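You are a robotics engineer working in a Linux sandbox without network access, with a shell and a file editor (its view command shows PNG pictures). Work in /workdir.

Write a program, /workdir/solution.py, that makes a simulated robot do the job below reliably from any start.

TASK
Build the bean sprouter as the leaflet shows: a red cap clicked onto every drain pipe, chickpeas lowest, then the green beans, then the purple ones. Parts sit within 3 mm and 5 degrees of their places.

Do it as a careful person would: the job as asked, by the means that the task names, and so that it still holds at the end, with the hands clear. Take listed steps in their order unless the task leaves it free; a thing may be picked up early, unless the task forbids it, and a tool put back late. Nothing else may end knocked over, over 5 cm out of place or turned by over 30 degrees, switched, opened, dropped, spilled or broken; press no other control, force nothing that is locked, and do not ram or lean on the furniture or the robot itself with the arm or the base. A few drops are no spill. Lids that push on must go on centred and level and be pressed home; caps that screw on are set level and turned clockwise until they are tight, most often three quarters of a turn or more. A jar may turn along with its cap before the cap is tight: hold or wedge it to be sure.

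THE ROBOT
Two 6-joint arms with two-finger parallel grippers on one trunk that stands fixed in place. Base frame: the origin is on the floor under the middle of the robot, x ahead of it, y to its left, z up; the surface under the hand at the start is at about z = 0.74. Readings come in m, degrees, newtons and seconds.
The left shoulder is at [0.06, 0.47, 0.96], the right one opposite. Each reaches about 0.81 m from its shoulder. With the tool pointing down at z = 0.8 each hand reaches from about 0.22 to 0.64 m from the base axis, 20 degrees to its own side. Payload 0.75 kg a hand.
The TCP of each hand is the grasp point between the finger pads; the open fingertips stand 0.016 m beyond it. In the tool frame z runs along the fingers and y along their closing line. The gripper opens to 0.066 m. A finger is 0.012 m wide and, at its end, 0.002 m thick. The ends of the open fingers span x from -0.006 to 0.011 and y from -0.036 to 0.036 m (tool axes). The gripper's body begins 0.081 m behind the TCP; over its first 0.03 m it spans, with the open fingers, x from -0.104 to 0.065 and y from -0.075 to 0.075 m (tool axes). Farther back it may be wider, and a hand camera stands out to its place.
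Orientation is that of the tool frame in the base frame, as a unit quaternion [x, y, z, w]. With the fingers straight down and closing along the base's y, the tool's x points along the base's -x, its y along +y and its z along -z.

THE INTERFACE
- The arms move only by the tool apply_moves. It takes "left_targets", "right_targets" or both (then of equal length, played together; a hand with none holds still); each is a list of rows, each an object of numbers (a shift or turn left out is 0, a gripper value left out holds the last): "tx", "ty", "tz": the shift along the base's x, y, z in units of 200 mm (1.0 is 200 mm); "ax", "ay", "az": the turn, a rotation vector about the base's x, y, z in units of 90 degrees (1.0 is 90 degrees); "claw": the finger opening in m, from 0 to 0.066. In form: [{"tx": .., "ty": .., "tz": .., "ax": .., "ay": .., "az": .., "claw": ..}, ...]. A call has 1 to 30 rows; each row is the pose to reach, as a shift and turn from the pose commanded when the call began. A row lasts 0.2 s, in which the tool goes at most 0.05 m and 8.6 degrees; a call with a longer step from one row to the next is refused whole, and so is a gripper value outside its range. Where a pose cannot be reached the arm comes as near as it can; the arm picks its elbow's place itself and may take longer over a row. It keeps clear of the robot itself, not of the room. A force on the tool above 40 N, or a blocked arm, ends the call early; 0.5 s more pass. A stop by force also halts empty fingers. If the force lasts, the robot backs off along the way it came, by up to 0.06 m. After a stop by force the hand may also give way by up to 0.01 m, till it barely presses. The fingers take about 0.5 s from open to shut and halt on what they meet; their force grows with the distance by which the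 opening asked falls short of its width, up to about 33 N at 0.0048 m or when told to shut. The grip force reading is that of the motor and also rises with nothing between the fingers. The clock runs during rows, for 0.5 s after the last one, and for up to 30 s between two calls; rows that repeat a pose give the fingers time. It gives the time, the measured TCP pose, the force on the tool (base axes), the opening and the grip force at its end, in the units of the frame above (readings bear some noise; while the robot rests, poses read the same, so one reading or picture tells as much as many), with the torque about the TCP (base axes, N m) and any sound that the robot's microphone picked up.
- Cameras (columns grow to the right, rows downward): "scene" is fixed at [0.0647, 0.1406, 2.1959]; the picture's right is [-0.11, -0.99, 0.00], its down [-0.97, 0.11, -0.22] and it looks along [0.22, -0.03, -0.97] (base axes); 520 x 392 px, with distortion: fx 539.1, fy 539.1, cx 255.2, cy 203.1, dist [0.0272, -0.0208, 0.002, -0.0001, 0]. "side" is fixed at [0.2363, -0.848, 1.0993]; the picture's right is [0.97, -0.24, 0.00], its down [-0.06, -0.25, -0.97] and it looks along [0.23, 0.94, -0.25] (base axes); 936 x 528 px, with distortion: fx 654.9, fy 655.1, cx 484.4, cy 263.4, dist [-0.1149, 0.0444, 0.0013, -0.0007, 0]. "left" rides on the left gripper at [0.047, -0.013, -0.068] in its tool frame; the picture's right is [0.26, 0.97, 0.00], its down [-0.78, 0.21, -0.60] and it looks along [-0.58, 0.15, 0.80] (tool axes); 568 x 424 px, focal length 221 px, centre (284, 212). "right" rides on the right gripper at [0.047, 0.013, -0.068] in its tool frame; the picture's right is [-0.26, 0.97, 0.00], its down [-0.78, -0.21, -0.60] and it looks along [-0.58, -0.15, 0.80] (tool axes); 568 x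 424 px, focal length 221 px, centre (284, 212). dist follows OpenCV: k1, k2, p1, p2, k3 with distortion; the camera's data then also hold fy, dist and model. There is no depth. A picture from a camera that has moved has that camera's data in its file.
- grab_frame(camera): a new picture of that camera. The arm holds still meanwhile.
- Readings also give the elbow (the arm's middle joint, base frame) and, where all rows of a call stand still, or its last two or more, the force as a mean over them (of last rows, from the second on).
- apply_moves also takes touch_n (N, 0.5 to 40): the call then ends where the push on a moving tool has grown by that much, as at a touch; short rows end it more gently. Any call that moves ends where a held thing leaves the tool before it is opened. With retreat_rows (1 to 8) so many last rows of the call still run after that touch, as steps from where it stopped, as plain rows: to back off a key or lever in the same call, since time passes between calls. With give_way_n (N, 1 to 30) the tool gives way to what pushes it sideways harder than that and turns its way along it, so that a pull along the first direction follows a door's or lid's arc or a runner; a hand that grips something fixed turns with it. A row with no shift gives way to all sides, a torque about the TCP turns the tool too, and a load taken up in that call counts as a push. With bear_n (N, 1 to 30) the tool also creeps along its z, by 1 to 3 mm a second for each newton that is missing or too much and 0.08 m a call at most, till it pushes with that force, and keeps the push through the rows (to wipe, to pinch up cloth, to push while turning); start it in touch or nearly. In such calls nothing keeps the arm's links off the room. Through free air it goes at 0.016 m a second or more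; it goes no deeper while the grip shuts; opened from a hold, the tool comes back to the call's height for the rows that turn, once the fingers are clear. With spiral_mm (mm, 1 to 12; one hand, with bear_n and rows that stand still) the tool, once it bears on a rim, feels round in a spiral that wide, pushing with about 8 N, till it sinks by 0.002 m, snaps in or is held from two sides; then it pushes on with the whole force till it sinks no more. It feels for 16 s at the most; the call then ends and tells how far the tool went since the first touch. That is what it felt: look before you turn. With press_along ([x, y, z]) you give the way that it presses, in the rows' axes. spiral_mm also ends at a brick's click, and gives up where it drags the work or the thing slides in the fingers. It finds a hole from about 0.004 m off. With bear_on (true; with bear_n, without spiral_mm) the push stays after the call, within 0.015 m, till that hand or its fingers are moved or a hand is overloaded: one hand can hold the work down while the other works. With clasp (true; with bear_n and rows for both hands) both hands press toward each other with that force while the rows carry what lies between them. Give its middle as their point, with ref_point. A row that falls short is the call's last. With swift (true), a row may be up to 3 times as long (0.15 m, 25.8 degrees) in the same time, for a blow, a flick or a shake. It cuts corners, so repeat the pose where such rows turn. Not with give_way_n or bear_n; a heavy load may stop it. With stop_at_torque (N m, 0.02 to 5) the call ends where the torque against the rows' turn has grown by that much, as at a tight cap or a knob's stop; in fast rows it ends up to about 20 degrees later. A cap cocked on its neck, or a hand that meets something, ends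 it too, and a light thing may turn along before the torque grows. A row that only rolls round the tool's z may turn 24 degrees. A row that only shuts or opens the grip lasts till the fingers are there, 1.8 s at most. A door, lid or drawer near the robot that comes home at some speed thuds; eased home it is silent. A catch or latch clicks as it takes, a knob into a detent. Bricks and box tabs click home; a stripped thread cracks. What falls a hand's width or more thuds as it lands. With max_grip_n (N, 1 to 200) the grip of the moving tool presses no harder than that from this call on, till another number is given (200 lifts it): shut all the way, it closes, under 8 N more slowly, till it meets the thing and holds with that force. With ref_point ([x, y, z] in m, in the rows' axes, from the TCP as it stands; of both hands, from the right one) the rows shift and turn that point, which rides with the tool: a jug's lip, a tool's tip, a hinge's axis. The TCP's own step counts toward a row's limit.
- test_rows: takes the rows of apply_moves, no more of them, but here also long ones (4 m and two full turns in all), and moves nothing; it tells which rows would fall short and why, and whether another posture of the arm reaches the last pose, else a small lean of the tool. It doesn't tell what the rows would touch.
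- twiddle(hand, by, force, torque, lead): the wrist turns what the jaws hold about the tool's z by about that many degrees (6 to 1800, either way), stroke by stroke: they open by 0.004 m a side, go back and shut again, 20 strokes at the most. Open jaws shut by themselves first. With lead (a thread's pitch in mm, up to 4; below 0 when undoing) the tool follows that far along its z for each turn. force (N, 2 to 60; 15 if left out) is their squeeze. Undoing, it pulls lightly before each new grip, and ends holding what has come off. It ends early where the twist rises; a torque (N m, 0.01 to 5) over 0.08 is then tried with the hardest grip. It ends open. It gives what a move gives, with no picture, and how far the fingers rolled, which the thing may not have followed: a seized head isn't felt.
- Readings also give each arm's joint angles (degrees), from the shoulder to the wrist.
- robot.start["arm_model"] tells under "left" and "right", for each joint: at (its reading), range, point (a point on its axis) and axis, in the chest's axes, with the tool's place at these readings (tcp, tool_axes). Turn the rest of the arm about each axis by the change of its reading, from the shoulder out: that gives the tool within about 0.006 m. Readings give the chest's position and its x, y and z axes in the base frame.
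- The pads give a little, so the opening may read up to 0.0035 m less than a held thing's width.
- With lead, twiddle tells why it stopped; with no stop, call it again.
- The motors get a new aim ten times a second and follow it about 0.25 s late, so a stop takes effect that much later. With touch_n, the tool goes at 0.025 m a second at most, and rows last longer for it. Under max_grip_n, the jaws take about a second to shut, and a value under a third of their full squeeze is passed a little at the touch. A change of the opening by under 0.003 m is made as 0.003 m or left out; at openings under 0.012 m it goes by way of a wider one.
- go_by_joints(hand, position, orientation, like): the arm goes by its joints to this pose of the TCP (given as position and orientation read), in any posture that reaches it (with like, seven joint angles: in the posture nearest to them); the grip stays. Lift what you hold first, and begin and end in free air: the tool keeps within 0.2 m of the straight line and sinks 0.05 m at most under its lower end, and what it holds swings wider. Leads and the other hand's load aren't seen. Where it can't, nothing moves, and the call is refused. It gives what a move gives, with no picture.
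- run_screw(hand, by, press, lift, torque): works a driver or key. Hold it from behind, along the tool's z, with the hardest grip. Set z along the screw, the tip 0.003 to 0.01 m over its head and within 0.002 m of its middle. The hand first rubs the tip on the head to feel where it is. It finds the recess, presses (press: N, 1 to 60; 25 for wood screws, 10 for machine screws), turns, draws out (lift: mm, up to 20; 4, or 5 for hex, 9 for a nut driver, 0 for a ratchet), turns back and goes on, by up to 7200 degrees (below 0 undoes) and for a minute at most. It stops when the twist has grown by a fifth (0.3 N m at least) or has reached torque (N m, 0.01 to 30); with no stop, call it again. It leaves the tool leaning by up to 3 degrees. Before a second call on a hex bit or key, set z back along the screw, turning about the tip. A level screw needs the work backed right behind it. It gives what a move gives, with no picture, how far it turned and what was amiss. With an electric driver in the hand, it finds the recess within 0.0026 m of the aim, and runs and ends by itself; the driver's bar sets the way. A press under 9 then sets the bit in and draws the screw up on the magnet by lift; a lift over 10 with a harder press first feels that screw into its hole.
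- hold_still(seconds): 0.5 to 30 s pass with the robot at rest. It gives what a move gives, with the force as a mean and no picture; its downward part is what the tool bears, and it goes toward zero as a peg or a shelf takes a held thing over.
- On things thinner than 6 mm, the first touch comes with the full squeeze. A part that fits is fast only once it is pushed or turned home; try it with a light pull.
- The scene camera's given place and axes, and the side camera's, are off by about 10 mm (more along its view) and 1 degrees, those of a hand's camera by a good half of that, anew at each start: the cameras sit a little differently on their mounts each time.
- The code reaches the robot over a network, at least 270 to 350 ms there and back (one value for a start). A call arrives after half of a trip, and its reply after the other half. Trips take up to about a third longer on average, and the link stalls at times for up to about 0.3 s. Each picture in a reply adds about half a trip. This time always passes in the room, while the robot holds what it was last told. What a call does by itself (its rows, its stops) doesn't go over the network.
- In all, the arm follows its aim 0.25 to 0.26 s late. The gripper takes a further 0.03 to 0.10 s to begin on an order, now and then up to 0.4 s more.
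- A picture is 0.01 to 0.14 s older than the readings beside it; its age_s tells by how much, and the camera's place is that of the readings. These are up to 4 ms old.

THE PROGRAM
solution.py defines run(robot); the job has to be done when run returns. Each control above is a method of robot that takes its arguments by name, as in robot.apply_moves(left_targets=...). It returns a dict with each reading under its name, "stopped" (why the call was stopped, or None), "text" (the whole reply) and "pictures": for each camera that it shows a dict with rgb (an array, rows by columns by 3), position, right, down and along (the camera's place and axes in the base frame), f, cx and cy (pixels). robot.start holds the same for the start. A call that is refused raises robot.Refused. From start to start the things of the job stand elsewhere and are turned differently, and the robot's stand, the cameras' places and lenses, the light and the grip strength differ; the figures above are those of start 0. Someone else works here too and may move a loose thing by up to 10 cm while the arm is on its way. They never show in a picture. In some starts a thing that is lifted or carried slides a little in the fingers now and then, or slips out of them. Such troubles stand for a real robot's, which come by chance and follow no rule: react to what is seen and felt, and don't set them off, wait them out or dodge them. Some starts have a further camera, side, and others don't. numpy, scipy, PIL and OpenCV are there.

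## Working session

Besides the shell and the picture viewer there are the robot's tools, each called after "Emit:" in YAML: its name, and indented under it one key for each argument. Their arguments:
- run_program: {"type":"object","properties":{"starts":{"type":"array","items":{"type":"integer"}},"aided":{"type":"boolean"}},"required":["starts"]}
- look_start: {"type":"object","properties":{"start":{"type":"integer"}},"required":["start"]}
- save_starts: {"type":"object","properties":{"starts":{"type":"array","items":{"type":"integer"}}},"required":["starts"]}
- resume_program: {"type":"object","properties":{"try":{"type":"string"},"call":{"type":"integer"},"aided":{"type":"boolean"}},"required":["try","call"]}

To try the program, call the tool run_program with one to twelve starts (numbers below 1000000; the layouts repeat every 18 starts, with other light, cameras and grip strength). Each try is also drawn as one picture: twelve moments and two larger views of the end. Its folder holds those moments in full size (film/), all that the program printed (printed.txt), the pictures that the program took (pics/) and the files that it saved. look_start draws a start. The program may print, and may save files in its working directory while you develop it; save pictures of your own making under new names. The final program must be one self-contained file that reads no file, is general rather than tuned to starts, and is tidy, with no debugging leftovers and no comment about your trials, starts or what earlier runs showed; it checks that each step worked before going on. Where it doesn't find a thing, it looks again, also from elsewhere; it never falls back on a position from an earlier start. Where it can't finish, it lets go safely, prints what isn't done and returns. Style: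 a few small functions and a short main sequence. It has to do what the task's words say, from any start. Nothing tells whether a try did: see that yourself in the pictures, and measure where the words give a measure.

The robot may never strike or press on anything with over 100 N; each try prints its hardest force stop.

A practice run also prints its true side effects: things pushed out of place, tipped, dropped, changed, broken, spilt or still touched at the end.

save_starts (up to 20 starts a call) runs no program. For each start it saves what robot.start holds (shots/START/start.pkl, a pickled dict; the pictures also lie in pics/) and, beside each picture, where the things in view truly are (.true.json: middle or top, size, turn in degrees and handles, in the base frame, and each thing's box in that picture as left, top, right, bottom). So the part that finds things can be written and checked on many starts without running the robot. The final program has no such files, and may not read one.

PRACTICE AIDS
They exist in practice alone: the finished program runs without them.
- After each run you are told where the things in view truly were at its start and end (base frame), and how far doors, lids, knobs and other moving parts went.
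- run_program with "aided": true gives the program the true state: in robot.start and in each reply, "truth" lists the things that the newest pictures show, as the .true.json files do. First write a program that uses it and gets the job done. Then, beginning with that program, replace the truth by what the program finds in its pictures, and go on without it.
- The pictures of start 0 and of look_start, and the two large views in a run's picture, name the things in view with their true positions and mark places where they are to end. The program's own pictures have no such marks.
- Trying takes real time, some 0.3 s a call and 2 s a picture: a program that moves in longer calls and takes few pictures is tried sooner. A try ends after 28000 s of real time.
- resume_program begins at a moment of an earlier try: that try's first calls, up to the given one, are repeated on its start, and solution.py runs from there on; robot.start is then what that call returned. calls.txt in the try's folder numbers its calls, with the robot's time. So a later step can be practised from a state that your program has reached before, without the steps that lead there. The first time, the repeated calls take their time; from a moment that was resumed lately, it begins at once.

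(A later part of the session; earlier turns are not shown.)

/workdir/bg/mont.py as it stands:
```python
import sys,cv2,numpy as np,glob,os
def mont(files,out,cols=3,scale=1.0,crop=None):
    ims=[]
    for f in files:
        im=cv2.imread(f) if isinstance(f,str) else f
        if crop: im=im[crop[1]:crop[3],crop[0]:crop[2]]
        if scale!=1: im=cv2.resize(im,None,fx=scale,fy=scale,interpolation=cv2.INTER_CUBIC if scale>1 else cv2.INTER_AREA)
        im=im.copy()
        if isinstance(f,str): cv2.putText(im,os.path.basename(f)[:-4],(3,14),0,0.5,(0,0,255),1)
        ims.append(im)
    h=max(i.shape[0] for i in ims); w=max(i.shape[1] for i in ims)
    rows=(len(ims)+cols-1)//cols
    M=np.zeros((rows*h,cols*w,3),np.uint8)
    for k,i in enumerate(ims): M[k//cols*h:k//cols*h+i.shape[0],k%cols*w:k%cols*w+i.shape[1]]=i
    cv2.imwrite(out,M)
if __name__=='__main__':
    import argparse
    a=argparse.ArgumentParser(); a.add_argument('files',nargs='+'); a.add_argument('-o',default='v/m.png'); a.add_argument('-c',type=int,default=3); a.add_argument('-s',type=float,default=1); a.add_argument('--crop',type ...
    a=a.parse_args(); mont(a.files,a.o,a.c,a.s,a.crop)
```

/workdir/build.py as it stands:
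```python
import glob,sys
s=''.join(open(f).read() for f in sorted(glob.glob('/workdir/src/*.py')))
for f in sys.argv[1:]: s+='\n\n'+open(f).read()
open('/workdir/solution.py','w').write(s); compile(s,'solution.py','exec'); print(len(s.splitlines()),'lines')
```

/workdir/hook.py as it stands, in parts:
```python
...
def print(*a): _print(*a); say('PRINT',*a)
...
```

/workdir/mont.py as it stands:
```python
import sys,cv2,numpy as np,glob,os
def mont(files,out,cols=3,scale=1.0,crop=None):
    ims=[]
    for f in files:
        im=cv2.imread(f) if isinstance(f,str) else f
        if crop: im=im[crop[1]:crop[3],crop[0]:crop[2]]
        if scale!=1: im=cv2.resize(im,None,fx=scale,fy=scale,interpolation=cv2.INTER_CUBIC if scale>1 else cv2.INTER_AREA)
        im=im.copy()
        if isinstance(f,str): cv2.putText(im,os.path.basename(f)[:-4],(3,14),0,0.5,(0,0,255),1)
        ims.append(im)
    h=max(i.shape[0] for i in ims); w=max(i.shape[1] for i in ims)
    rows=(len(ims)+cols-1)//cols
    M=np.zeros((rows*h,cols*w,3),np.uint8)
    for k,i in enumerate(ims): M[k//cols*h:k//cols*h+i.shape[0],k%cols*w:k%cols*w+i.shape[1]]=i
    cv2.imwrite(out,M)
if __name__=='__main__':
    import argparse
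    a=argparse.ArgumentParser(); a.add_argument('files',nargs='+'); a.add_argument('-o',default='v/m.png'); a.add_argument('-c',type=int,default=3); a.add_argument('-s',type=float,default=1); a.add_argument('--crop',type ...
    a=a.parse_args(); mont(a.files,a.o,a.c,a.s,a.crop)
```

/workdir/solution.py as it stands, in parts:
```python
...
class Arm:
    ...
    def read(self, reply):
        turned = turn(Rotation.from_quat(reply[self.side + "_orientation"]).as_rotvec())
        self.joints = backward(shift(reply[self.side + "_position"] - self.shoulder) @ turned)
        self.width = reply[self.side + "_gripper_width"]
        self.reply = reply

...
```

Emit:
run_program:
  starts: [158,162,163,164]
  aided: true

```text
start 158: the program ran to its end; ended at 518 s after 199 calls; force stops 0; side effects: none; picture: runs/034_start158/film.png
truly, at the start (base frame, m): sprouter base middle [0.536, -0.029, 0.762], turned 165.0 degrees; sprouter tier middle [0.557, 0.282, 0.774], turned -90.0 degrees; chickpea sieve middle [0.548, -0.205, 0.766], turned -88.0 degrees; sprouter tier middle [0.557, 0.138, 0.774], turned -90.0 degrees; mung bean sieve middle [0.587, -0.401, 0.766], turned 24.0 degrees; sprouter tier middle [0.412, 0.282, 0.774], turned -90.0 degrees; adzuki bean sieve middle [0.403, -0.211, 0.766], turned -88.0 degrees; water tank middle [0.412, 0.138, 0.774], turned -90.0 degrees; sprouter lid middle [0.408, -0.376, 0.77], turned -7.0 degrees; siphon cap middle [0.524, 0.374, 0.749], turned -87.0 degrees; siphon cap middle [0.311, 0.112, 0.761], turned 180.0 degrees; siphon cap middle [0.262, -0.351, 0.749], turned 179.0 degrees; siphon cap middle [0.267, -0.264, 0.752], turned 156.0 degrees; dark bamboo board middle [0.451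, -0.281, 0.75], turned -88.0 degrees; light bamboo board middle [0.457, 0.21, 0.75], turned -90.0 degrees; sprouter leaflet middle [0.757, -0.012, 0.873], turned -95.0 degrees
truly, at the end (base frame, m): sprouter base middle [0.33, -0.008, 0.762], turned 164.0 degrees; sprouter tier middle [0.557, 0.282, 0.774], turned -90.0 degrees; chickpea sieve middle [0.548, -0.205, 0.766], turned -88.0 degrees; sprouter tier middle [0.33, -0.008, 0.801], turned -112.0 degrees; mung bean sieve middle [0.587, -0.401, 0.766], turned 24.0 degrees; sprouter tier middle [0.412, 0.282, 0.774], turned -90.0 degrees; adzuki bean sieve middle [0.403, -0.211, 0.766], turned -88.0 degrees; water tank middle [0.412, 0.138, 0.774], turned -90.0 degrees; sprouter lid middle [0.408, -0.376, 0.77], turned -7.0 degrees; siphon cap middle [0.524, 0.374, 0.749], turned -87.0 degrees; siphon cap middle [0.33, -0.008, 0.795], turned 24.0 degrees; siphon cap middle [0.262, -0.351, 0.749], turned 179.0 degrees; siphon cap middle [0.267, -0.264, 0.752], turned 156.0 degrees
Trouble with the cap: test drop.
Stopped, as test end. Not done: chickpea sieve, tier, cap, green sieve, tier, cap, purple sieve, tank, cap, lid.
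calls 199 pics 57 real 801

start 162: the program ran to its end; ended at 475 s after 182 calls; force stops 0; side effects: none; picture: runs/034_start162/film.png
truly, at the start (base frame, m): sprouter base middle [0.481, 0.062, 0.762], turned -106.0 degrees; sprouter tier middle [0.608, 0.437, 0.774], turned -146.0 degrees; chickpea sieve middle [0.557, -0.108, 0.766], turned -90.0 degrees; sprouter tier middle [0.543, 0.249, 0.774], turned -99.0 degrees; mung bean sieve middle [0.599, -0.272, 0.766], turned -14.0 degrees; sprouter tier middle [0.422, 0.414, 0.774], turned -99.0 degrees; adzuki bean sieve middle [0.412, -0.108, 0.766], turned -90.0 degrees; water tank middle [0.399, 0.271, 0.774], turned -99.0 degrees; sprouter lid middle [0.431, -0.287, 0.77], turned -4.0 degrees; siphon cap middle [0.311, 0.32, 0.761], turned -179.0 degrees; siphon cap middle [0.299, 0.262, 0.761], turned -117.0 degrees; siphon cap middle [0.337, -0.159, 0.761], turned -139.0 degrees; siphon cap middle [0.258, -0.159, 0.749], turned 179.0 degrees; light bamboo board middle [0.455, 0.335, 0.75], turned -99.0 degrees; dark bamboo board middle [0.457, -0.18, 0.75], turned -90.0 degrees; sprouter leaflet middle [0.774, 0.079, 0.873], turned -90.0 degrees
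truly, at the end (base frame, m): sprouter base middle [0.331, 0.04, 0.762], turned -103.0 degrees; sprouter tier middle [0.608, 0.437, 0.774], turned -146.0 degrees; chickpea sieve middle [0.557, -0.108, 0.766], turned -90.0 degrees; sprouter tier middle [0.331, 0.038, 0.801], turned -122.0 degrees; mung bean sieve middle [0.599, -0.272, 0.766], turned -14.0 degrees; sprouter tier middle [0.422, 0.414, 0.774], turned -99.0 degrees; adzuki bean sieve middle [0.412, -0.108, 0.766], turned -90.0 degrees; water tank middle [0.399, 0.271, 0.774], turned -99.0 degrees; sprouter lid middle [0.431, -0.287, 0.77], turned -4.0 degrees; siphon cap middle [0.311, 0.316, 0.761], turned -86.0 degrees; siphon cap middle [0.303, 0.26, 0.761], turned -25.0 degrees; siphon cap middle [0.331, 0.038, 0.795], turned -150.0 degrees; siphon cap middle [0.258, -0.159, 0.749], turned 179.0 degrees
Trouble with the cap: test drop.
Stopped, as test end. Not done: chickpea sieve, tier, cap, green sieve, tier, cap, purple sieve, tank, cap, lid.
calls 182 pics 53 real 724

start 163: the program ran to its end; ended at 586 s after 221 calls; force stops 0; side effects: none; picture: runs/034_start163/film.png
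truly, at the start (base frame, m): sprouter base middle [0.511, 0.06, 0.762], turned -89.0 degrees; sprouter tier middle [0.567, 0.473, 0.771], turned -85.0 degrees; chickpea sieve middle [0.545, -0.103, 0.766], turned -89.0 degrees; sprouter tier middle [0.557, 0.238, 0.774], turned -90.0 degrees; mung bean sieve middle [0.56, -0.277, 0.766], turned -100.0 degrees; sprouter tier middle [0.412, 0.382, 0.774], turned -90.0 degrees; adzuki bean sieve middle [0.43, -0.073, 0.766], turned -81.0 degrees; water tank middle [0.409, 0.217, 0.774], turned -107.0 degrees; sprouter lid middle [0.41, -0.211, 0.77], turned -166.0 degrees; siphon cap middle [0.297, 0.374, 0.761], turned 6.0 degrees; siphon cap middle [0.293, 0.303, 0.761], turned 35.0 degrees; siphon cap middle [0.283, -0.206, 0.761], turned -163.0 degrees; siphon cap middle [0.325, -0.352, 0.749], turned -140.0 degrees; dark bamboo board middle [0.446, -0.176, 0.75], turned -89.0 degrees; light bamboo board middle [0.457, 0.31, 0.75], turned -90.0 degrees
truly, at the end (base frame, m): sprouter base middle [0.329, 0.05, 0.762], turned -86.0 degrees; sprouter tier middle [0.567, 0.473, 0.771], turned -85.0 degrees; chickpea sieve middle [0.545, -0.103, 0.766], turned -89.0 degrees; sprouter tier middle [0.33, 0.05, 0.801], turned -124.0 degrees; mung bean sieve middle [0.56, -0.277, 0.766], turned -100.0 degrees; sprouter tier middle [0.412, 0.382, 0.774], turned -90.0 degrees; adzuki bean sieve middle [0.43, -0.073, 0.766], turned -81.0 degrees; water tank middle [0.409, 0.217, 0.774], turned -107.0 degrees; sprouter lid middle [0.41, -0.211, 0.77], turned -166.0 degrees; siphon cap middle [0.301, 0.373, 0.761], turned -12.0 degrees; siphon cap middle [0.405, 0.417, 0.765], turned 57.0 degrees; siphon cap middle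 [0.33, 0.05, 0.795], turned -51.0 degrees; siphon cap middle [0.325, -0.352, 0.749], turned -140.0 degrees
Trouble with the cap: test drop.
Trouble with the cap: no way to take the cap.
Stopped, as test end. Not done: chickpea sieve, tier, cap, green sieve, tier, cap, purple sieve, tank, cap, lid.
calls 221 pics 62 real 890

start 164: the program ran to its end; ended at 514 s after 194 calls; force stops 0; side effects: none; picture: runs/034_start164/film.png
truly, at the start (base frame, m): sprouter base middle [0.55, 0.061, 0.762], turned 10.0 degrees; sprouter tier middle [0.601, 0.455, 0.773], turned 36.0 degrees; chickpea sieve middle [0.542, -0.11, 0.766], turned -86.0 degrees; sprouter tier middle [0.554, 0.232, 0.774], turned -92.0 degrees; mung bean sieve middle [0.582, -0.258, 0.766], turned 31.0 degrees; sprouter tier middle [0.367, 0.446, 0.774], turned -13.0 degrees; adzuki bean sieve middle [0.382, -0.097, 0.766], turned 15.0 degrees; water tank middle [0.409, 0.237, 0.774], turned -92.0 degrees; sprouter lid middle [0.406, -0.263, 0.77], turned -86.0 degrees; siphon cap middle [0.301, 0.249, 0.761], turned 39.0 degrees; siphon cap middle [0.31, 0.321, 0.761], turned 102.0 degrees; siphon cap middle [0.303, -0.224, 0.761], turned -180.0 degrees; siphon cap middle [0.264, -0.314, 0.749], turned -178.0 degrees; dark bamboo board middle [0.446, -0.188, 0.75], turned -86.0 degrees; light bamboo board middle [0.456, 0.307, 0.75], turned -92.0 degrees
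truly, at the end (base frame, m): sprouter base middle [0.325, 0.029, 0.762], turned 9.0 degrees; sprouter tier middle [0.601, 0.455, 0.773], turned 36.0 degrees; chickpea sieve middle [0.542, -0.11, 0.766], turned -86.0 degrees; sprouter tier middle [0.326, 0.028, 0.801], turned -119.0 degrees; mung bean sieve middle [0.582, -0.258, 0.766], turned 31.0 degrees; sprouter tier middle [0.367, 0.446, 0.774], turned -13.0 degrees; adzuki bean sieve middle [0.382, -0.097, 0.766], turned 15.0 degrees; water tank middle [0.409, 0.237, 0.774], turned -92.0 degrees; sprouter lid middle [0.406, -0.263, 0.77], turned -86.0 degrees; siphon cap middle [0.355, 0.431, 0.765], turned -163.0 degrees; siphon cap middle [0.311, 0.325, 0.761], turned 72.0 degrees; siphon cap middle [0.326, 0.028, 0.795], turned -67.0 degrees; siphon cap middle [0.264, -0.314, 0.749], turned -178.0 degrees
Trouble with the cap: test drop.
Trouble with the cap: no way to take the cap.
Stopped, as test end. Not done: chickpea sieve, tier, cap, green sieve, tier, cap, purple sieve, tank, cap, lid.
calls 194 pics 58 real 762
```

```bash
cd /workdir && for r in 158 162 163 164; do echo == $r; grep -A14 "DROP" runs/034_start$r/trace.txt | grep -v "settle\|down\|grip" | cut -c1-170; done
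```

```text
== 158
127|332 DROP into tier
127|332 PRINT Trouble with the cap: test drop.
135|350   refit left True cap [419. 257. 765.] lean 90.1 q 0.88 err [ 0.7  1.3 -0.2] tilt 89 moved [ 7.4 -1.7 12.8]  cpu 2.75
135|350   plan cap 7.00 None None
135|350   plan cap 3.04 left tilt 20
137|362   refit left True cap [417. 257. 765.] lean 90.0 q 0.98 err [-1.   0.6 -0. ] tilt 89 moved [-1.7 -0.7  0.2]  cpu 1.51
143|375   held cap [411. 256. 824.] lean 99.1 q 0.89 err [-2.2  1.5 -2.5] tilt 90 shift [-0.2  6.6  2.1] [-3.8 -0.7  8.2] w 23.40
146|382   held cap [460. 390. 771.] lean 103.9 q 0.76 err [ 0.9  1.7 -3.2] tilt 96 shift [-0.3  0.1  0.4] [ 1.1  0.2 -1.2] w 23.40
150|391   release (array([459.1, 379. , 754.6]), array([131.7, 385.4, -24.4]), 'F', [-2.1, 0.1, -1.2])
== 162
122|326 DROP into green sieve
122|326 PRINT Trouble with the cap: test drop.
131|347   refit right True cap [ 593. -303.  772.] lean 89.8 q 0.91 err [-0.8 -0.7  2.1] tilt 89 moved [ 5.7 11.3 20.1]  cpu 2.77
131|347   plan cap 5.03 right tilt 20
131|347   plan cap 7.00 None None
133|356   refit right True cap [ 592. -303.  772.] lean 90.0 q 0.99 err [-1.8 -0.8  2. ] tilt 89 moved [-1.  -0.1 -0.1]  cpu 2.44
138|368   held cap [ 592. -302.  830.] lean 91.0 q 0.61 err [-1.9 -2.1  0.4] tilt 89 shift [-0.2  0.2  1.6] [-4.3 21.7 -0.6] w 16.60
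142|380   held cap [ 523. -360.  772.] lean 13.8 q 0.77 err [-2.8 -2.7  0.4] tilt 14 shift [ 0.2  0.2 -0.4] [ 0.9  0.6 -2.4] w 16.60
146|388   release (array([ 524. , -362.7,  743.6]), array([ 192.9, -402.8,  -35.4]), 'F', [0.6, -0.4, -0.7])
== 163
131|350 DROP into tier
131|350 PRINT Trouble with the cap: test drop.
138|366   refit left True cap [398. 419. 765.] lean 90.0 q 0.93 err [-6.9  2.  -0. ] tilt 89 moved [-11.7   4.4  13. ]  cpu 2.32
138|366   plan cap 7.00 None None
138|366   plan cap 7.00 None None
138|366 PRINT Trouble with the cap: no way to take the cap.
142|380   refit left False cap [324.  52. 795.] lean 0.0 q 0.00 moved [0. 0. 0.]  cpu 0.08
144|384   refit left False cap [324.  52. 795.] lean 0.0 q 0.00 moved [0. 0. 0.]  cpu 0.10
146|388   refit left True tier [323.  52. 802.] lean 0.3 q 0.56 err [-5.5  1.6  1.2] tilt 0 moved [-0.9  0.1  1.2] TRUE rel [0. 0. 0.] tilt 0 cpu 0.30
146|388   stack moved [-1.  -0.2  0. ]
152|403   refit right True cap [ 279. -204.  761.] lean 90.0 q 0.94 err [-4.   2.1 -0. ] tilt 90 moved [9.6 6.6 9. ]  cpu 2.75
152|403   plan cap 7.00 None None
152|403   plan cap 0.49 right tilt 0
== 164
124|336 DROP into tier
124|336 PRINT Trouble with the cap: test drop.
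132|356   refit left True cap [360. 426. 765.] lean 90.1 q 0.95 err [ 5.3 -4.8  0. ] tilt 90 moved [  3.  -14.5  13. ]  cpu 2.55
132|356   plan cap 7.00 None None
132|356   plan cap 7.00 None None
132|356 PRINT Trouble with the cap: no way to take the cap.
136|370   refit left False cap [328.  26. 795.] lean 0.0 q 0.00 moved [0. 0. 0.]  cpu 0.06
138|374   refit left False cap [328.  26. 795.] lean 0.0 q 0.00 moved [0. 0. 0.]  cpu 0.09
140|378   refit left True tier [327.  26. 801.] lean 0.2 q 0.49 err [ 1.4 -3.3  0.1] tilt 0 moved [-0.7 -0.5  0.1] TRUE rel [0. 0. 0.] tilt 0 cpu 0.35
140|378   stack moved [-0.7 -0.7  0. ]
146|392   refit right True cap [ 305. -229.  761.] lean 89.9 q 0.98 err [ 1.9 -5.1  0.3] tilt 90 moved [11.7  0.8  9.3]  cpu 0.95
146|392   plan cap 2.24 right tilt 35
146|392   plan cap 7.00 None None
```

```bash
cd /workdir && export OMP_NUM_THREADS=1 OPENBLAS_NUM_THREADS=1
python3 build.py hook.py && python3 sim.py 5 2>&1 | tail -1 | cut -c1-200; python3 build.py && rm -rf src_035 && cp -r src src_035 && cp solution.py solution_035.py && python3 - <<'EOF'
import ast,re
s=open('/workdir/solution.py').read(); t=ast.parse(s)
names=[n.name for n in ast.walk(t) if isinstance(n,(ast.FunctionDef,ast.ClassDef))]+[x.id for n in t.body if isinstance(n,ast.Assign) for y in n.targets for x in ast.walk(y) if isinstance(x,ast.Name)]
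print('unused',[n for n in names if len(re.findall(r'\b'+n+r'\b',s))<2])
print('files/truth',re.findall(r'open\(|truth|pickle|imwrite|imread',s),'longest line',max(map(len,s.splitlines())))
print('longest functions',sorted([(n.end_lineno-n.lineno+1,n.name) for n in ast.walk(t) if isinstance(n,ast.FunctionDef)])[-5:])
EOF
```

```text
1758 lines
5 site [ 320. -125.] calls 470 time 1304 cpu 24 tie:l20/1.0 cap:r28/1.9 cap:NoneNone/7.0 cap:r0/0.4 chi:r0/0.5 tie:l20/0.8 cap:r28/1.6 cap:NoneNone/7.0 cap:r0/0.5 gre:r0/0.7 tie:l31/0.8 cap:NoneNone/7
1657 lines
unused ['run']
files/truth [] longest line 119
longest functions [(19, 'fit_cap'), (19, 'pinch'), (20, 'adjust'), (21, 'play'), (26, 'viewpoint')]
```

Emit:
run_program:
  starts: [200,201,202,203,204,205,206,207,208,209,210,211]

```text
start 200: the program ran to its end; ended at 1566 s after 584 calls; force stops 0; side effects: none; picture: runs/035_start200/film.png
truly, at the start (base frame, m): sprouter base middle [0.55, 0.061, 0.762], turned 10.0 degrees; sprouter tier middle [0.601, 0.455, 0.773], turned 36.0 degrees; chickpea sieve middle [0.542, -0.11, 0.766], turned -86.0 degrees; sprouter tier middle [0.554, 0.232, 0.774], turned -92.0 degrees; mung bean sieve middle [0.582, -0.258, 0.766], turned 31.0 degrees; sprouter tier middle [0.367, 0.446, 0.774], turned -13.0 degrees; adzuki bean sieve middle [0.382, -0.097, 0.766], turned 15.0 degrees; water tank middle [0.409, 0.237, 0.774], turned -92.0 degrees; sprouter lid middle [0.406, -0.263, 0.77], turned -86.0 degrees; siphon cap middle [0.301, 0.249, 0.761], turned 39.0 degrees; siphon cap middle [0.31, 0.321, 0.761], turned 102.0 degrees; siphon cap middle [0.303, -0.224, 0.761], turned -180.0 degrees; siphon cap middle [0.264, -0.314, 0.749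], turned -178.0 degrees; light bamboo board middle [0.456, 0.307, 0.75], turned -92.0 degrees; dark bamboo board middle [0.446, -0.188, 0.75], turned -86.0 degrees; sprouter leaflet middle [0.782, 0.132, 0.873], turned -95.0 degrees
truly, at the end (base frame, m): sprouter base middle [0.325, 0.03, 0.762], turned 12.0 degrees; sprouter tier middle [0.324, 0.03, 0.877], turned -39.0 degrees; chickpea sieve middle [0.325, 0.029, 0.797], turned -86.0 degrees; sprouter tier middle [0.326, 0.029, 0.801], turned -130.0 degrees; mung bean sieve middle [0.325, 0.03, 0.835], turned 59.0 degrees; sprouter tier middle [0.325, 0.03, 0.839], turned -35.0 degrees; adzuki bean sieve middle [0.324, 0.031, 0.873], turned -7.0 degrees; water tank middle [0.324, 0.031, 0.915], turned -88.0 degrees; sprouter lid middle [0.324, 0.03, 0.949], turned 20.0 degrees; siphon cap middle [0.326, 0.029, 0.795], turned 37.0 degrees; siphon cap middle [0.324, 0.03, 0.871], turned 65.0 degrees; siphon cap middle [0.325, 0.03, 0.833], turned 14.0 degrees; siphon cap middle [0.324, 0.031, 0.909], turned -118.0 degrees

start 201: the program ran to its end; ended at 1857 s after 700 calls; force stops 0; side effects: none; picture: runs/035_start201/film.png
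truly, at the start (base frame, m): sprouter base middle [0.557, 0.115, 0.762], turned -90.0 degrees; sprouter tier middle [0.644, 0.475, 0.774], turned 3.0 degrees; chickpea sieve middle [0.574, -0.018, 0.766], turned 176.0 degrees; sprouter tier middle [0.599, 0.273, 0.774], turned -90.0 degrees; mung bean sieve middle [0.576, -0.179, 0.766], turned 74.0 degrees; sprouter tier middle [0.455, 0.505, 0.771], turned 5.0 degrees; adzuki bean sieve middle [0.451, -0.044, 0.766], turned -92.0 degrees; water tank middle [0.454, 0.272, 0.774], turned -90.0 degrees; sprouter lid middle [0.432, -0.231, 0.77], turned 9.0 degrees; siphon cap middle [0.491, 0.37, 0.761], turned 51.0 degrees; siphon cap middle [0.44, 0.384, 0.761], turned 11.0 degrees; siphon cap middle [0.336, -0.13, 0.761], turned 21.0 degrees; siphon cap middle [0.344, -0.192, 0.764], turned -92.0 degrees; dark bamboo board middle [0.493, -0.118, 0.75], turned -92.0 degrees; light bamboo board middle [0.499, 0.344, 0.75], turned -90.0 degrees
truly, at the end (base frame, m): sprouter base middle [0.374, 0.114, 0.762], turned -91.0 degrees; sprouter tier middle [0.375, 0.114, 0.877], turned -36.0 degrees; chickpea sieve middle [0.373, 0.114, 0.797], turned -172.0 degrees; sprouter tier middle [0.374, 0.115, 0.801], turned -151.0 degrees; mung bean sieve middle [0.375, 0.114, 0.835], turned 136.0 degrees; sprouter tier middle [0.375, 0.114, 0.839], turned -44.0 degrees; adzuki bean sieve middle [0.375, 0.114, 0.873], turned -120.0 degrees; water tank middle [0.374, 0.113, 0.915], turned -113.0 degrees; sprouter lid middle [0.373, 0.114, 0.949], turned 104.0 degrees; siphon cap middle [0.375, 0.114, 0.871], turned 43.0 degrees; siphon cap middle [0.375, 0.114, 0.833], turned -130.0 degrees; siphon cap middle [0.374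, 0.115, 0.795], turned -105.0 degrees; siphon cap middle [0.374, 0.113, 0.909], turned -18.0 degrees
Trouble with the cap: the cap is not in the hand.
Trouble with the cap: no room to set the cap down.

start 202: the program ran to its end; ended at 1531 s after 582 calls; force stops 0; side effects: none; picture: runs/035_start202/film.png
truly, at the start (base frame, m): sprouter base middle [0.571, 0.056, 0.762], turned -172.0 degrees; sprouter tier middle [0.589, 0.476, 0.77], turned 139.0 degrees; chickpea sieve middle [0.551, -0.127, 0.766], turned 18.0 degrees; sprouter tier middle [0.557, 0.238, 0.774], turned -90.0 degrees; mung bean sieve middle [0.586, -0.276, 0.766], turned -64.0 degrees; sprouter tier middle [0.412, 0.382, 0.774], turned -90.0 degrees; adzuki bean sieve middle [0.395, -0.081, 0.766], turned -163.0 degrees; water tank middle [0.401, 0.252, 0.774], turned 88.0 degrees; sprouter lid middle [0.412, -0.252, 0.77], turned -90.0 degrees; siphon cap middle [0.543, 0.366, 0.761], turned -12.0 degrees; siphon cap middle [0.31, 0.309, 0.761], turned 28.0 degrees; siphon cap middle [0.332, -0.336, 0.749], turned -6.0 degrees; siphon cap middle [0.476, -0.34, 0.749], turned -106.0 degrees; light bamboo board middle [0.457, 0.31, 0.75], turned -90.0 degrees; dark bamboo board middle [0.457, -0.18, 0.75], turned -90.0 degrees
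truly, at the end (base frame, m): sprouter base middle [0.329, 0.04, 0.762], turned -178.0 degrees; sprouter tier middle [0.329, 0.04, 0.877], turned 64.0 degrees; chickpea sieve middle [0.328, 0.04, 0.797], turned 36.0 degrees; sprouter tier middle [0.329, 0.04, 0.801], turned -111.0 degrees; mung bean sieve middle [0.33, 0.041, 0.835], turned -36.0 degrees; sprouter tier middle [0.329, 0.04, 0.839], turned -99.0 degrees; adzuki bean sieve middle [0.329, 0.04, 0.873], turned -170.0 degrees; water tank middle [0.33, 0.04, 0.915], turned 90.0 degrees; sprouter lid middle [0.329, 0.04, 0.949], turned 1.0 degrees; siphon cap middle [0.329, 0.04, 0.871], turned -3.0 degrees; siphon cap middle [0.329, 0.04, 0.795], turned 66.0 degrees; siphon cap middle [0.329, 0.04, 0.833], turned -86.0 degrees; siphon cap middle [0.33, 0.04, 0.909], turned 63.0 degrees

start 203: the program ran to its end; ended at 1531 s after 593 calls; force stops 0; side effects: none; picture: runs/035_start203/film.png
truly, at the start (base frame, m): sprouter base middle [0.529, -0.141, 0.762], turned -90.0 degrees; sprouter tier middle [0.536, 0.249, 0.773], turned -107.0 degrees; chickpea sieve middle [0.523, -0.278, 0.766], turned -176.0 degrees; sprouter tier middle [0.54, 0.025, 0.774], turned -91.0 degrees; mung bean sieve middle [0.611, -0.471, 0.766], turned 114.0 degrees; sprouter tier middle [0.397, 0.171, 0.774], turned -91.0 degrees; adzuki bean sieve middle [0.412, -0.308, 0.766], turned -90.0 degrees; water tank middle [0.395, 0.027, 0.774], turned -91.0 degrees; sprouter lid middle [0.412, -0.452, 0.77], turned -90.0 degrees; siphon cap middle [0.391, 0.272, 0.749], turned 61.0 degrees; siphon cap middle [0.306, 0.257, 0.749], turned 74.0 degrees; siphon cap middle [0.547, -0.36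, 0.761], turned -12.0 degrees; siphon cap middle [0.298, -0.354, 0.761], turned -177.0 degrees; light bamboo board middle [0.441, 0.099, 0.75], turned -91.0 degrees; dark bamboo board middle [0.457, -0.38, 0.75], turned -90.0 degrees
truly, at the end (base frame, m): sprouter base middle [0.323, -0.119, 0.762], turned -90.0 degrees; sprouter tier middle [0.323, -0.118, 0.877], turned -131.0 degrees; chickpea sieve middle [0.323, -0.119, 0.797], turned -151.0 degrees; sprouter tier middle [0.323, -0.119, 0.839], turned -110.0 degrees; mung bean sieve middle [0.323, -0.119, 0.835], turned 161.0 degrees; sprouter tier middle [0.323, -0.119, 0.801], turned -156.0 degrees; adzuki bean sieve middle [0.322, -0.118, 0.873], turned -63.0 degrees; water tank middle [0.323, -0.119, 0.915], turned -109.0 degrees; sprouter lid middle [0.323, -0.119, 0.949], turned -37.0 degrees; siphon cap middle [0.323, -0.119, 0.909], turned -2.0 degrees; siphon cap middle [0.323, -0.118, 0.871], turned 73.0 degrees; siphon cap middle [0.323, -0.119, 0.833], turned 169.0 degrees; siphon cap middle [0.323, -0.119, 0.795], turned -75.0 degrees

start 204: the program ran to its end; ended at 1529 s after 594 calls; force stops 0; side effects: none; picture: runs/035_start204/film.png
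truly, at the start (base frame, m): sprouter base middle [0.524, -0.034, 0.762], turned 17.0 degrees; sprouter tier middle [0.637, 0.335, 0.772], turned -118.0 degrees; chickpea sieve middle [0.552, -0.223, 0.766], turned -19.0 degrees; sprouter tier middle [0.557, 0.138, 0.774], turned -90.0 degrees; mung bean sieve middle [0.588, -0.362, 0.766], turned 147.0 degrees; sprouter tier middle [0.412, 0.282, 0.774], turned -90.0 degrees; adzuki bean sieve middle [0.428, -0.2, 0.766], turned -90.0 degrees; water tank middle [0.412, 0.138, 0.774], turned -90.0 degrees; sprouter lid middle [0.434, -0.39, 0.77], turned 98.0 degrees; siphon cap middle [0.302, 0.344, 0.761], turned 143.0 degrees; siphon cap middle [0.31, 0.184, 0.761], turned -19.0 degrees; siphon cap middle [0.355, -0.196, 0.761], turned -41.0 degrees; siphon cap middle [0.322, -0.41, 0.761], turned -20.0 degrees; dark bamboo board middle [0.473, -0.272, 0.75], turned -90.0 degrees; light bamboo board middle [0.457, 0.21, 0.75], turned -90.0 degrees
truly, at the end (base frame, m): sprouter base middle [0.342, -0.008, 0.762], turned 13.0 degrees; sprouter tier middle [0.341, -0.008, 0.877], turned -177.0 degrees; chickpea sieve middle [0.341, -0.007, 0.797], turned 6.0 degrees; sprouter tier middle [0.341, -0.007, 0.839], turned -114.0 degrees; mung bean sieve middle [0.342, -0.007, 0.835], turned -165.0 degrees; sprouter tier middle [0.341, -0.008, 0.801], turned -151.0 degrees; adzuki bean sieve middle [0.341, -0.008, 0.873], turned -70.0 degrees; water tank middle [0.341, -0.009, 0.915], turned -69.0 degrees; sprouter lid middle [0.341, -0.008, 0.949], turned -68.0 degrees; siphon cap middle [0.341, -0.008, 0.871], turned 123.0 degrees; siphon cap middle [0.341, -0.007, 0.833], turned 88.0 degrees; siphon cap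 middle [0.341, -0.008, 0.795], turned -153.0 degrees; siphon cap middle [0.341, -0.009, 0.909], turned -143.0 degrees
Trouble with the tank: the left arm was stopped: stopped in row 5 (left hand): the held thing left the tool; the commanded pose is now the measured one.

start 205: the program ran to its end; ended at 1483 s after 572 calls; force stops 0; side effects: none; picture: runs/035_start205/film.png
truly, at the start (base frame, m): sprouter base middle [0.474, 0.069, 0.762], turned -98.0 degrees; sprouter tier middle [0.565, 0.474, 0.771], turned 5.0 degrees; chickpea sieve middle [0.541, -0.145, 0.766], turned -93.0 degrees; sprouter tier middle [0.557, 0.238, 0.774], turned -90.0 degrees; mung bean sieve middle [0.543, -0.256, 0.766], turned -90.0 degrees; sprouter tier middle [0.424, 0.472, 0.771], turned -8.0 degrees; adzuki bean sieve middle [0.369, -0.126, 0.766], turned -90.0 degrees; water tank middle [0.396, 0.215, 0.774], turned 89.0 degrees; sprouter lid middle [0.398, -0.256, 0.77], turned -90.0 degrees; siphon cap middle [0.382, 0.308, 0.761], turned 49.0 degrees; siphon cap middle [0.413, 0.354, 0.761], turned 85.0 degrees; siphon cap middle [0.294, -0.22, 0.761], turned 98.0 degrees; siphon cap middle [0.299, -0.302, 0.761], turned -47.0 degrees; light bamboo board middle [0.457, 0.31, 0.75], turned -90.0 degrees; dark bamboo board middle [0.443, -0.184, 0.75], turned -90.0 degrees
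truly, at the end (base frame, m): sprouter base middle [0.322, 0.041, 0.762], turned -102.0 degrees; sprouter tier middle [0.322, 0.04, 0.877], turned -56.0 degrees; chickpea sieve middle [0.323, 0.039, 0.797], turned -70.0 degrees; sprouter tier middle [0.323, 0.04, 0.801], turned -122.0 degrees; mung bean sieve middle [0.324, 0.041, 0.835], turned -56.0 degrees; sprouter tier middle [0.323, 0.04, 0.839], turned -108.0 degrees; adzuki bean sieve middle [0.323, 0.04, 0.873], turned -164.0 degrees; water tank middle [0.324, 0.04, 0.915], turned 108.0 degrees; sprouter lid middle [0.323, 0.041, 0.949], turned -125.0 degrees; siphon cap middle [0.323, 0.04, 0.833], turned 114.0 degrees; siphon cap middle [0.322, 0.04, 0.871], turned -3.0 degrees; siphon cap middle [0.323, 0.04, 0.795], turned 22.0 degrees; siphon cap middle [0.324, 0.04, 0.909], turned 17.0 degrees

start 206: the program ran to its end; ended at 1691 s after 637 calls; force stops 0; side effects: none; picture: runs/035_start206/film.png
truly, at the start (base frame, m): sprouter base middle [0.485, 0.063, 0.762], turned 78.0 degrees; sprouter tier middle [0.607, 0.382, 0.774], turned -90.0 degrees; chickpea sieve middle [0.607, -0.108, 0.766], turned -90.0 degrees; sprouter tier middle [0.607, 0.238, 0.774], turned -90.0 degrees; mung bean sieve middle [0.658, -0.295, 0.766], turned -47.0 degrees; sprouter tier middle [0.439, 0.446, 0.774], turned -144.0 degrees; adzuki bean sieve middle [0.462, -0.108, 0.766], turned -90.0 degrees; water tank middle [0.456, 0.278, 0.774], turned 104.0 degrees; sprouter lid middle [0.476, -0.255, 0.77], turned -137.0 degrees; siphon cap middle [0.581, 0.471, 0.749], turned -2.0 degrees; siphon cap middle [0.362, 0.23, 0.764], turned -90.0 degrees; siphon cap middle [0.349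, -0.128, 0.761], turned -124.0 degrees; siphon cap middle [0.342, -0.277, 0.761], turned 118.0 degrees; dark bamboo board middle [0.507, -0.18, 0.75], turned -90.0 degrees; light bamboo board middle [0.507, 0.31, 0.75], turned -90.0 degrees
truly, at the end (base frame, m): sprouter base middle [0.477, 0.061, 0.762], turned 79.0 degrees; sprouter tier middle [0.476, 0.06, 0.801], turned -138.0 degrees; chickpea sieve middle [0.476, 0.06, 0.797], turned -87.0 degrees; sprouter tier middle [0.475, 0.06, 0.839], turned -105.0 degrees; mung bean sieve middle [0.475, 0.06, 0.835], turned 15.0 degrees; sprouter tier middle [0.476, 0.06, 0.877], turned -106.0 degrees; adzuki bean sieve middle [0.476, 0.059, 0.873], turned -136.0 degrees; water tank middle [0.476, 0.06, 0.915], turned 150.0 degrees; sprouter lid middle [0.476, 0.061, 0.949], turned -58.0 degrees; siphon cap middle [0.476, 0.06, 0.909], turned 147.0 degrees; siphon cap middle [0.476, 0.06, 0.795], turned -142.0 degrees; siphon cap middle [0.475, 0.06, 0.833], turned 150.0 degrees; siphon cap middle [0.476, 0.06, 0.871], turned 14.0 degrees

start 207: the program ran to its end; ended at 1562 s after 604 calls; force stops 0; side effects: none; picture: runs/035_start207/film.png
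truly, at the start (base frame, m): sprouter base middle [0.544, -0.023, 0.762], turned 93.0 degrees; sprouter tier middle [0.531, 0.281, 0.774], turned -90.0 degrees; chickpea sieve middle [0.548, -0.25, 0.766], turned 128.0 degrees; sprouter tier middle [0.531, 0.137, 0.774], turned -90.0 degrees; mung bean sieve middle [0.549, -0.406, 0.766], turned 178.0 degrees; sprouter tier middle [0.372, 0.339, 0.774], turned 19.0 degrees; adzuki bean sieve middle [0.403, -0.221, 0.766], turned -85.0 degrees; water tank middle [0.386, 0.137, 0.774], turned -90.0 degrees; sprouter lid middle [0.415, -0.365, 0.77], turned -85.0 degrees; siphon cap middle [0.296, 0.23, 0.761], turned -105.0 degrees; siphon cap middle [0.45, 0.229, 0.761], turned 83.0 degrees; siphon cap middle [0.3, -0.29, 0.761], turned -38.0 degrees; siphon cap middle [0.291, -0.196, 0.761], turned -137.0 degrees; light bamboo board middle [0.431, 0.209, 0.75], turned -90.0 degrees; dark bamboo board middle [0.453, -0.289, 0.75], turned -85.0 degrees
truly, at the end (base frame, m): sprouter base middle [0.316, -0.012, 0.762], turned 85.0 degrees; sprouter tier middle [0.316, -0.014, 0.839], turned -140.0 degrees; chickpea sieve middle [0.316, -0.013, 0.797], turned 168.0 degrees; sprouter tier middle [0.316, -0.013, 0.801], turned -101.0 degrees; mung bean sieve middle [0.315, -0.014, 0.835], turned -126.0 degrees; sprouter tier middle [0.316, -0.015, 0.877], turned 13.0 degrees; adzuki bean sieve middle [0.316, -0.014, 0.873], turned -68.0 degrees; water tank middle [0.316, -0.014, 0.915], turned -103.0 degrees; sprouter lid middle [0.316, -0.013, 0.949], turned 95.0 degrees; siphon cap middle [0.316, -0.014, 0.833], turned 37.0 degrees; siphon cap middle [0.316, -0.015, 0.871], turned 115.0 degrees; siphon cap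 middle [0.316, -0.014, 0.909], turned -116.0 degrees; siphon cap middle [0.316, -0.013, 0.795], turned 44.0 degrees
Trouble with the cap: the fingers do not get down to the cap.

start 208: the program ran to its end; ended at 1568 s after 619 calls; force stops 0; side effects: none; picture: runs/035_start208/film.png
truly, at the start (base frame, m): sprouter base middle [0.612, -0.085, 0.762], turned 67.0 degrees; sprouter tier middle [0.644, 0.263, 0.774], turned -107.0 degrees; chickpea sieve middle [0.593, -0.256, 0.766], turned -84.0 degrees; sprouter tier middle [0.607, 0.088, 0.774], turned -90.0 degrees; mung bean sieve middle [0.635, -0.437, 0.766], turned -18.0 degrees; sprouter tier middle [0.474, 0.3, 0.774], turned 26.0 degrees; adzuki bean sieve middle [0.459, -0.277, 0.766], turned -73.0 degrees; water tank middle [0.466, 0.122, 0.774], turned -94.0 degrees; sprouter lid middle [0.49, -0.455, 0.77], turned 92.0 degrees; siphon cap middle [0.344, 0.33, 0.749], turned 86.0 degrees; siphon cap middle [0.372, 0.062, 0.761], turned 130.0 degrees; siphon cap middle [0.32, -0.292, 0.752], turned 170.0 degrees; siphon cap middle [0.362, -0.41, 0.764], turned -90.0 degrees; light bamboo board middle [0.507, 0.16, 0.75], turned -90.0 degrees; dark bamboo board middle [0.507, -0.33, 0.75], turned -90.0 degrees
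truly, at the end (base frame, m): sprouter base middle [0.385, -0.061, 0.762], turned 63.0 degrees; sprouter tier middle [0.385, -0.064, 0.877], turned -164.0 degrees; chickpea sieve middle [0.386, -0.062, 0.797], turned -49.0 degrees; sprouter tier middle [0.384, -0.063, 0.839], turned -122.0 degrees; mung bean sieve middle [0.384, -0.063, 0.835], turned 19.0 degrees; sprouter tier middle [0.385, -0.062, 0.801], turned -10.0 degrees; adzuki bean sieve middle [0.384, -0.064, 0.873], turned -53.0 degrees; water tank middle [0.385, -0.063, 0.915], turned -97.0 degrees; sprouter lid middle [0.386, -0.062, 0.949], turned 173.0 degrees; siphon cap middle [0.385, -0.063, 0.909], turned -25.0 degrees; siphon cap middle [0.385, -0.062, 0.795], turned -176.0 degrees; siphon cap middle [0.384, -0.063, 0.833], turned 107.0 degrees; siphon cap middle [0.385, -0.064, 0.871], turned -41.0 degrees

start 209: the program ran to its end; ended at 1511 s after 586 calls; force stops 0; side effects: none; picture: runs/035_start209/film.png
truly, at the start (base frame, m): sprouter base middle [0.489, 0.065, 0.762], turned -92.0 degrees; sprouter tier middle [0.557, 0.382, 0.774], turned -90.0 degrees; chickpea sieve middle [0.558, -0.075, 0.766], turned -17.0 degrees; sprouter tier middle [0.547, 0.217, 0.774], turned 93.0 degrees; mung bean sieve middle [0.581, -0.273, 0.766], turned 139.0 degrees; sprouter tier middle [0.412, 0.382, 0.774], turned -90.0 degrees; adzuki bean sieve middle [0.412, -0.108, 0.766], turned -90.0 degrees; water tank middle [0.412, 0.238, 0.774], turned -90.0 degrees; sprouter lid middle [0.412, -0.252, 0.77], turned -90.0 degrees; siphon cap middle [0.568, 0.471, 0.749], turned 165.0 degrees; siphon cap middle [0.304, 0.305, 0.761], turned -177.0 degrees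; siphon cap middle [0.312, -0.1, 0.764], turned -90.0 degrees; siphon cap middle [0.345, -0.343, 0.749], turned 169.0 degrees; dark bamboo board middle [0.457, -0.18, 0.75], turned -90.0 degrees; light bamboo board middle [0.457, 0.31, 0.75], turned -90.0 degrees
truly, at the end (base frame, m): sprouter base middle [0.336, 0.042, 0.762], turned -92.0 degrees; sprouter tier middle [0.337, 0.04, 0.877], turned -159.0 degrees; chickpea sieve middle [0.338, 0.04, 0.797], turned 4.0 degrees; sprouter tier middle [0.337, 0.041, 0.839], turned 47.0 degrees; mung bean sieve middle [0.337, 0.041, 0.835], turned -177.0 degrees; sprouter tier middle [0.336, 0.04, 0.801], turned -92.0 degrees; adzuki bean sieve middle [0.337, 0.041, 0.873], turned -98.0 degrees; water tank middle [0.336, 0.041, 0.915], turned -90.0 degrees; sprouter lid middle [0.337, 0.04, 0.949], turned -126.0 degrees; siphon cap middle [0.336, 0.041, 0.909], turned 168.0 degrees; siphon cap middle [0.337, 0.041, 0.833], turned 8.0 degrees; siphon cap middle [0.336, 0.04, 0.795], turned -51.0 degrees; siphon cap middle [0.337, 0.04, 0.871], turned 34.0 degrees

start 210: the program ran to its end; ended at 1740 s after 693 calls; force stops 0; side effects: none; picture: runs/035_start210/film.png
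truly, at the start (base frame, m): sprouter base middle [0.497, -0.045, 0.762], turned 101.0 degrees; sprouter tier middle [0.582, 0.349, 0.774], turned 6.0 degrees; chickpea sieve middle [0.533, -0.26, 0.766], turned 178.0 degrees; sprouter tier middle [0.557, 0.138, 0.774], turned -90.0 degrees; mung bean sieve middle [0.609, -0.392, 0.766], turned -157.0 degrees; sprouter tier middle [0.412, 0.282, 0.774], turned -90.0 degrees; adzuki bean sieve middle [0.368, -0.216, 0.766], turned 88.0 degrees; water tank middle [0.412, 0.138, 0.774], turned -90.0 degrees; sprouter lid middle [0.402, -0.39, 0.77], turned 166.0 degrees; siphon cap middle [0.374, 0.371, 0.749], turned -41.0 degrees; siphon cap middle [0.294, 0.228, 0.761], turned 64.0 degrees; siphon cap middle [0.263, -0.251, 0.752], turned 175.0 degrees; siphon cap middle [0.303, -0.447, 0.749], turned -4.0 degrees; light bamboo board middle [0.457, 0.21, 0.75], turned -90.0 degrees; dark bamboo board middle [0.457, -0.28, 0.75], turned -90.0 degrees
truly, at the end (base frame, m): sprouter base middle [0.388, -0.017, 0.762], turned 103.0 degrees; sprouter tier middle [0.389, -0.017, 0.839], turned -58.0 degrees; chickpea sieve middle [0.389, -0.016, 0.797], turned -147.0 degrees; sprouter tier middle [0.389, -0.017, 0.801], turned -98.0 degrees; mung bean sieve middle [0.389, -0.018, 0.835], turned -99.0 degrees; sprouter tier middle [0.389, -0.017, 0.877], turned -167.0 degrees; adzuki bean sieve middle [0.389, -0.017, 0.873], turned 130.0 degrees; water tank middle [0.389, -0.017, 0.915], turned -61.0 degrees; sprouter lid middle [0.402, -0.39, 0.77], turned 166.0 degrees; siphon cap middle [0.389, -0.017, 0.833], turned 107.0 degrees; siphon cap middle [0.191, 0.068, 0.055], turned -93.0 degrees; siphon cap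 middle [0.389, -0.017, 0.795], turned 72.0 degrees; siphon cap middle [0.389, -0.017, 0.871], turned -10.0 degrees
Trouble with the cap: no cap is to be found.
Trouble with the cap: no cap is to be found.
Trouble with the cap: no cap is to be found.
Trouble with the cap: no cap is to be found.
Trouble with the cap: no cap is to be found.
Trouble with the cap: no cap is to be found.
Stopped, as the cap could not be put in. Not done: cap, lid.

start 211: the program ran to its end; ended at 1538 s after 603 calls; force stops 0; side effects: none; picture: runs/035_start211/film.png
truly, at the start (base frame, m): sprouter base middle [0.544, 0.065, 0.762], turned -86.0 degrees; sprouter tier middle [0.556, 0.477, 0.77], turned -13.0 degrees; chickpea sieve middle [0.557, -0.113, 0.766], turned -90.0 degrees; sprouter tier middle [0.557, 0.238, 0.774], turned -90.0 degrees; mung bean sieve middle [0.615, -0.27, 0.766], turned 139.0 degrees; sprouter tier middle [0.361, 0.451, 0.774], turned 88.0 degrees; adzuki bean sieve middle [0.387, -0.086, 0.766], turned 24.0 degrees; water tank middle [0.412, 0.238, 0.774], turned -90.0 degrees; sprouter lid middle [0.412, -0.257, 0.77], turned -90.0 degrees; siphon cap middle [0.316, 0.356, 0.761], turned -38.0 degrees; siphon cap middle [0.521, 0.352, 0.761], turned -97.0 degrees; siphon cap middle [0.295, -0.102, 0.761], turned 153.0 degrees; siphon cap middle [0.297, -0.25, 0.761], turned 81.0 degrees; light bamboo board middle [0.457, 0.31, 0.75], turned -90.0 degrees; dark bamboo board middle [0.457, -0.185, 0.75], turned -90.0 degrees; sprouter leaflet middle [0.761, 0.162, 0.873], turned -90.0 degrees
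truly, at the end (base frame, m): sprouter base middle [0.33, 0.036, 0.762], turned -90.0 degrees; sprouter tier middle [0.328, 0.036, 0.839], turned -64.0 degrees; chickpea sieve middle [0.329, 0.037, 0.797], turned -65.0 degrees; sprouter tier middle [0.329, 0.036, 0.801], turned -124.0 degrees; mung bean sieve middle [0.328, 0.037, 0.835], turned 174.0 degrees; sprouter tier middle [0.328, 0.036, 0.877], turned 56.0 degrees; adzuki bean sieve middle [0.327, 0.035, 0.873], turned 13.0 degrees; water tank middle [0.328, 0.036, 0.915], turned -106.0 degrees; sprouter lid middle [0.328, 0.036, 0.949], turned -124.0 degrees; siphon cap middle [0.328, 0.036, 0.871], turned -20.0 degrees; siphon cap middle [0.328, 0.036, 0.909], turned -14.0 degrees; siphon cap middle [0.329, 0.036, 0.795], turned 49.0 degrees; siphon cap middle [0.328, 0.036, 0.833], turned 48.0 degrees
Trouble with the chickpea sieve: the right arm was stopped: stopped in row 6 (right hand): the held thing left the tool; the commanded pose is now the measured one.
```

```bash
cd /workdir && export OMP_NUM_THREADS=1 && ls runs/035_start210 && ls runs/035_start210/pics | grep "scene.png" | tr '\n' ' '; head -c 600 runs/035_start210/calls.txt; grep -n -i "thud\|heard" runs/035_start210/calls.txt | head; python3 - <<'EOF'
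import glob,cv2
from mont import mont
F=sorted(glob.glob('/workdir/runs/035_start210/pics/*_scene.png'),key=lambda f:int(f.split('/')[-1].split('_')[0]))
ims=[]
for f in F[:12]:
    im=cv2.imread(f)[70:370,40:500].copy(); cv2.putText(im,f.split('/')[-1][:3],(5,20),0,.7,(0,0,255),2); ims.append(im)
mont(ims,'/workdir/v/m.png',3)
EOF
```

```text
calls.txt
film
film.png
pics
printed.txt
solution.py
000_scene.png 003_scene.png 080_scene.png 081_scene.png 104_scene.png 153_scene.png 189_scene.png 229_scene.png 273_scene.png 350_scene.png 393_scene.png 432_scene.png 485_scene.png 525_scene.png 559_scene.png 567_scene.png 586_scene.png 593_scene.png 618_scene.png 626_scene.png 653_scene.png 660_scene.png 685_scene.png 693_scene.png 719_scene.png 726_scene.png 1 1.9 s go_by_joints
2 3.9 s go_by_joints
3 4.3 s grab_frame
4 12.2 s apply_moves
5 12.5 s grab_frame
6 16.2 s apply_moves
7 16.5 s grab_frame
8 22.4 s apply_moves
9 22.7 s grab_frame
10 29.3 s apply_moves
11 29.7 s grab_frame
12 33.6 s apply_moves
13 34.1 s grab_frame
14 39.8 s apply_moves
15 40.2 s grab_frame
16 45.0 s apply_moves
17 48.9 s apply_moves
18 49.3 s grab_frame
19 55.0 s apply_moves
20 59.6 s apply_moves
21 59.9 s grab_frame
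22 65.7 s apply_moves
23 66.0 s grab_frame
24 69.6 s apply_moves
25 70.0 s grab_frame
26 73.9 s apply_moves
27 74.3 s grab_frame
28 78.6 s apply_moves
29 81.
```

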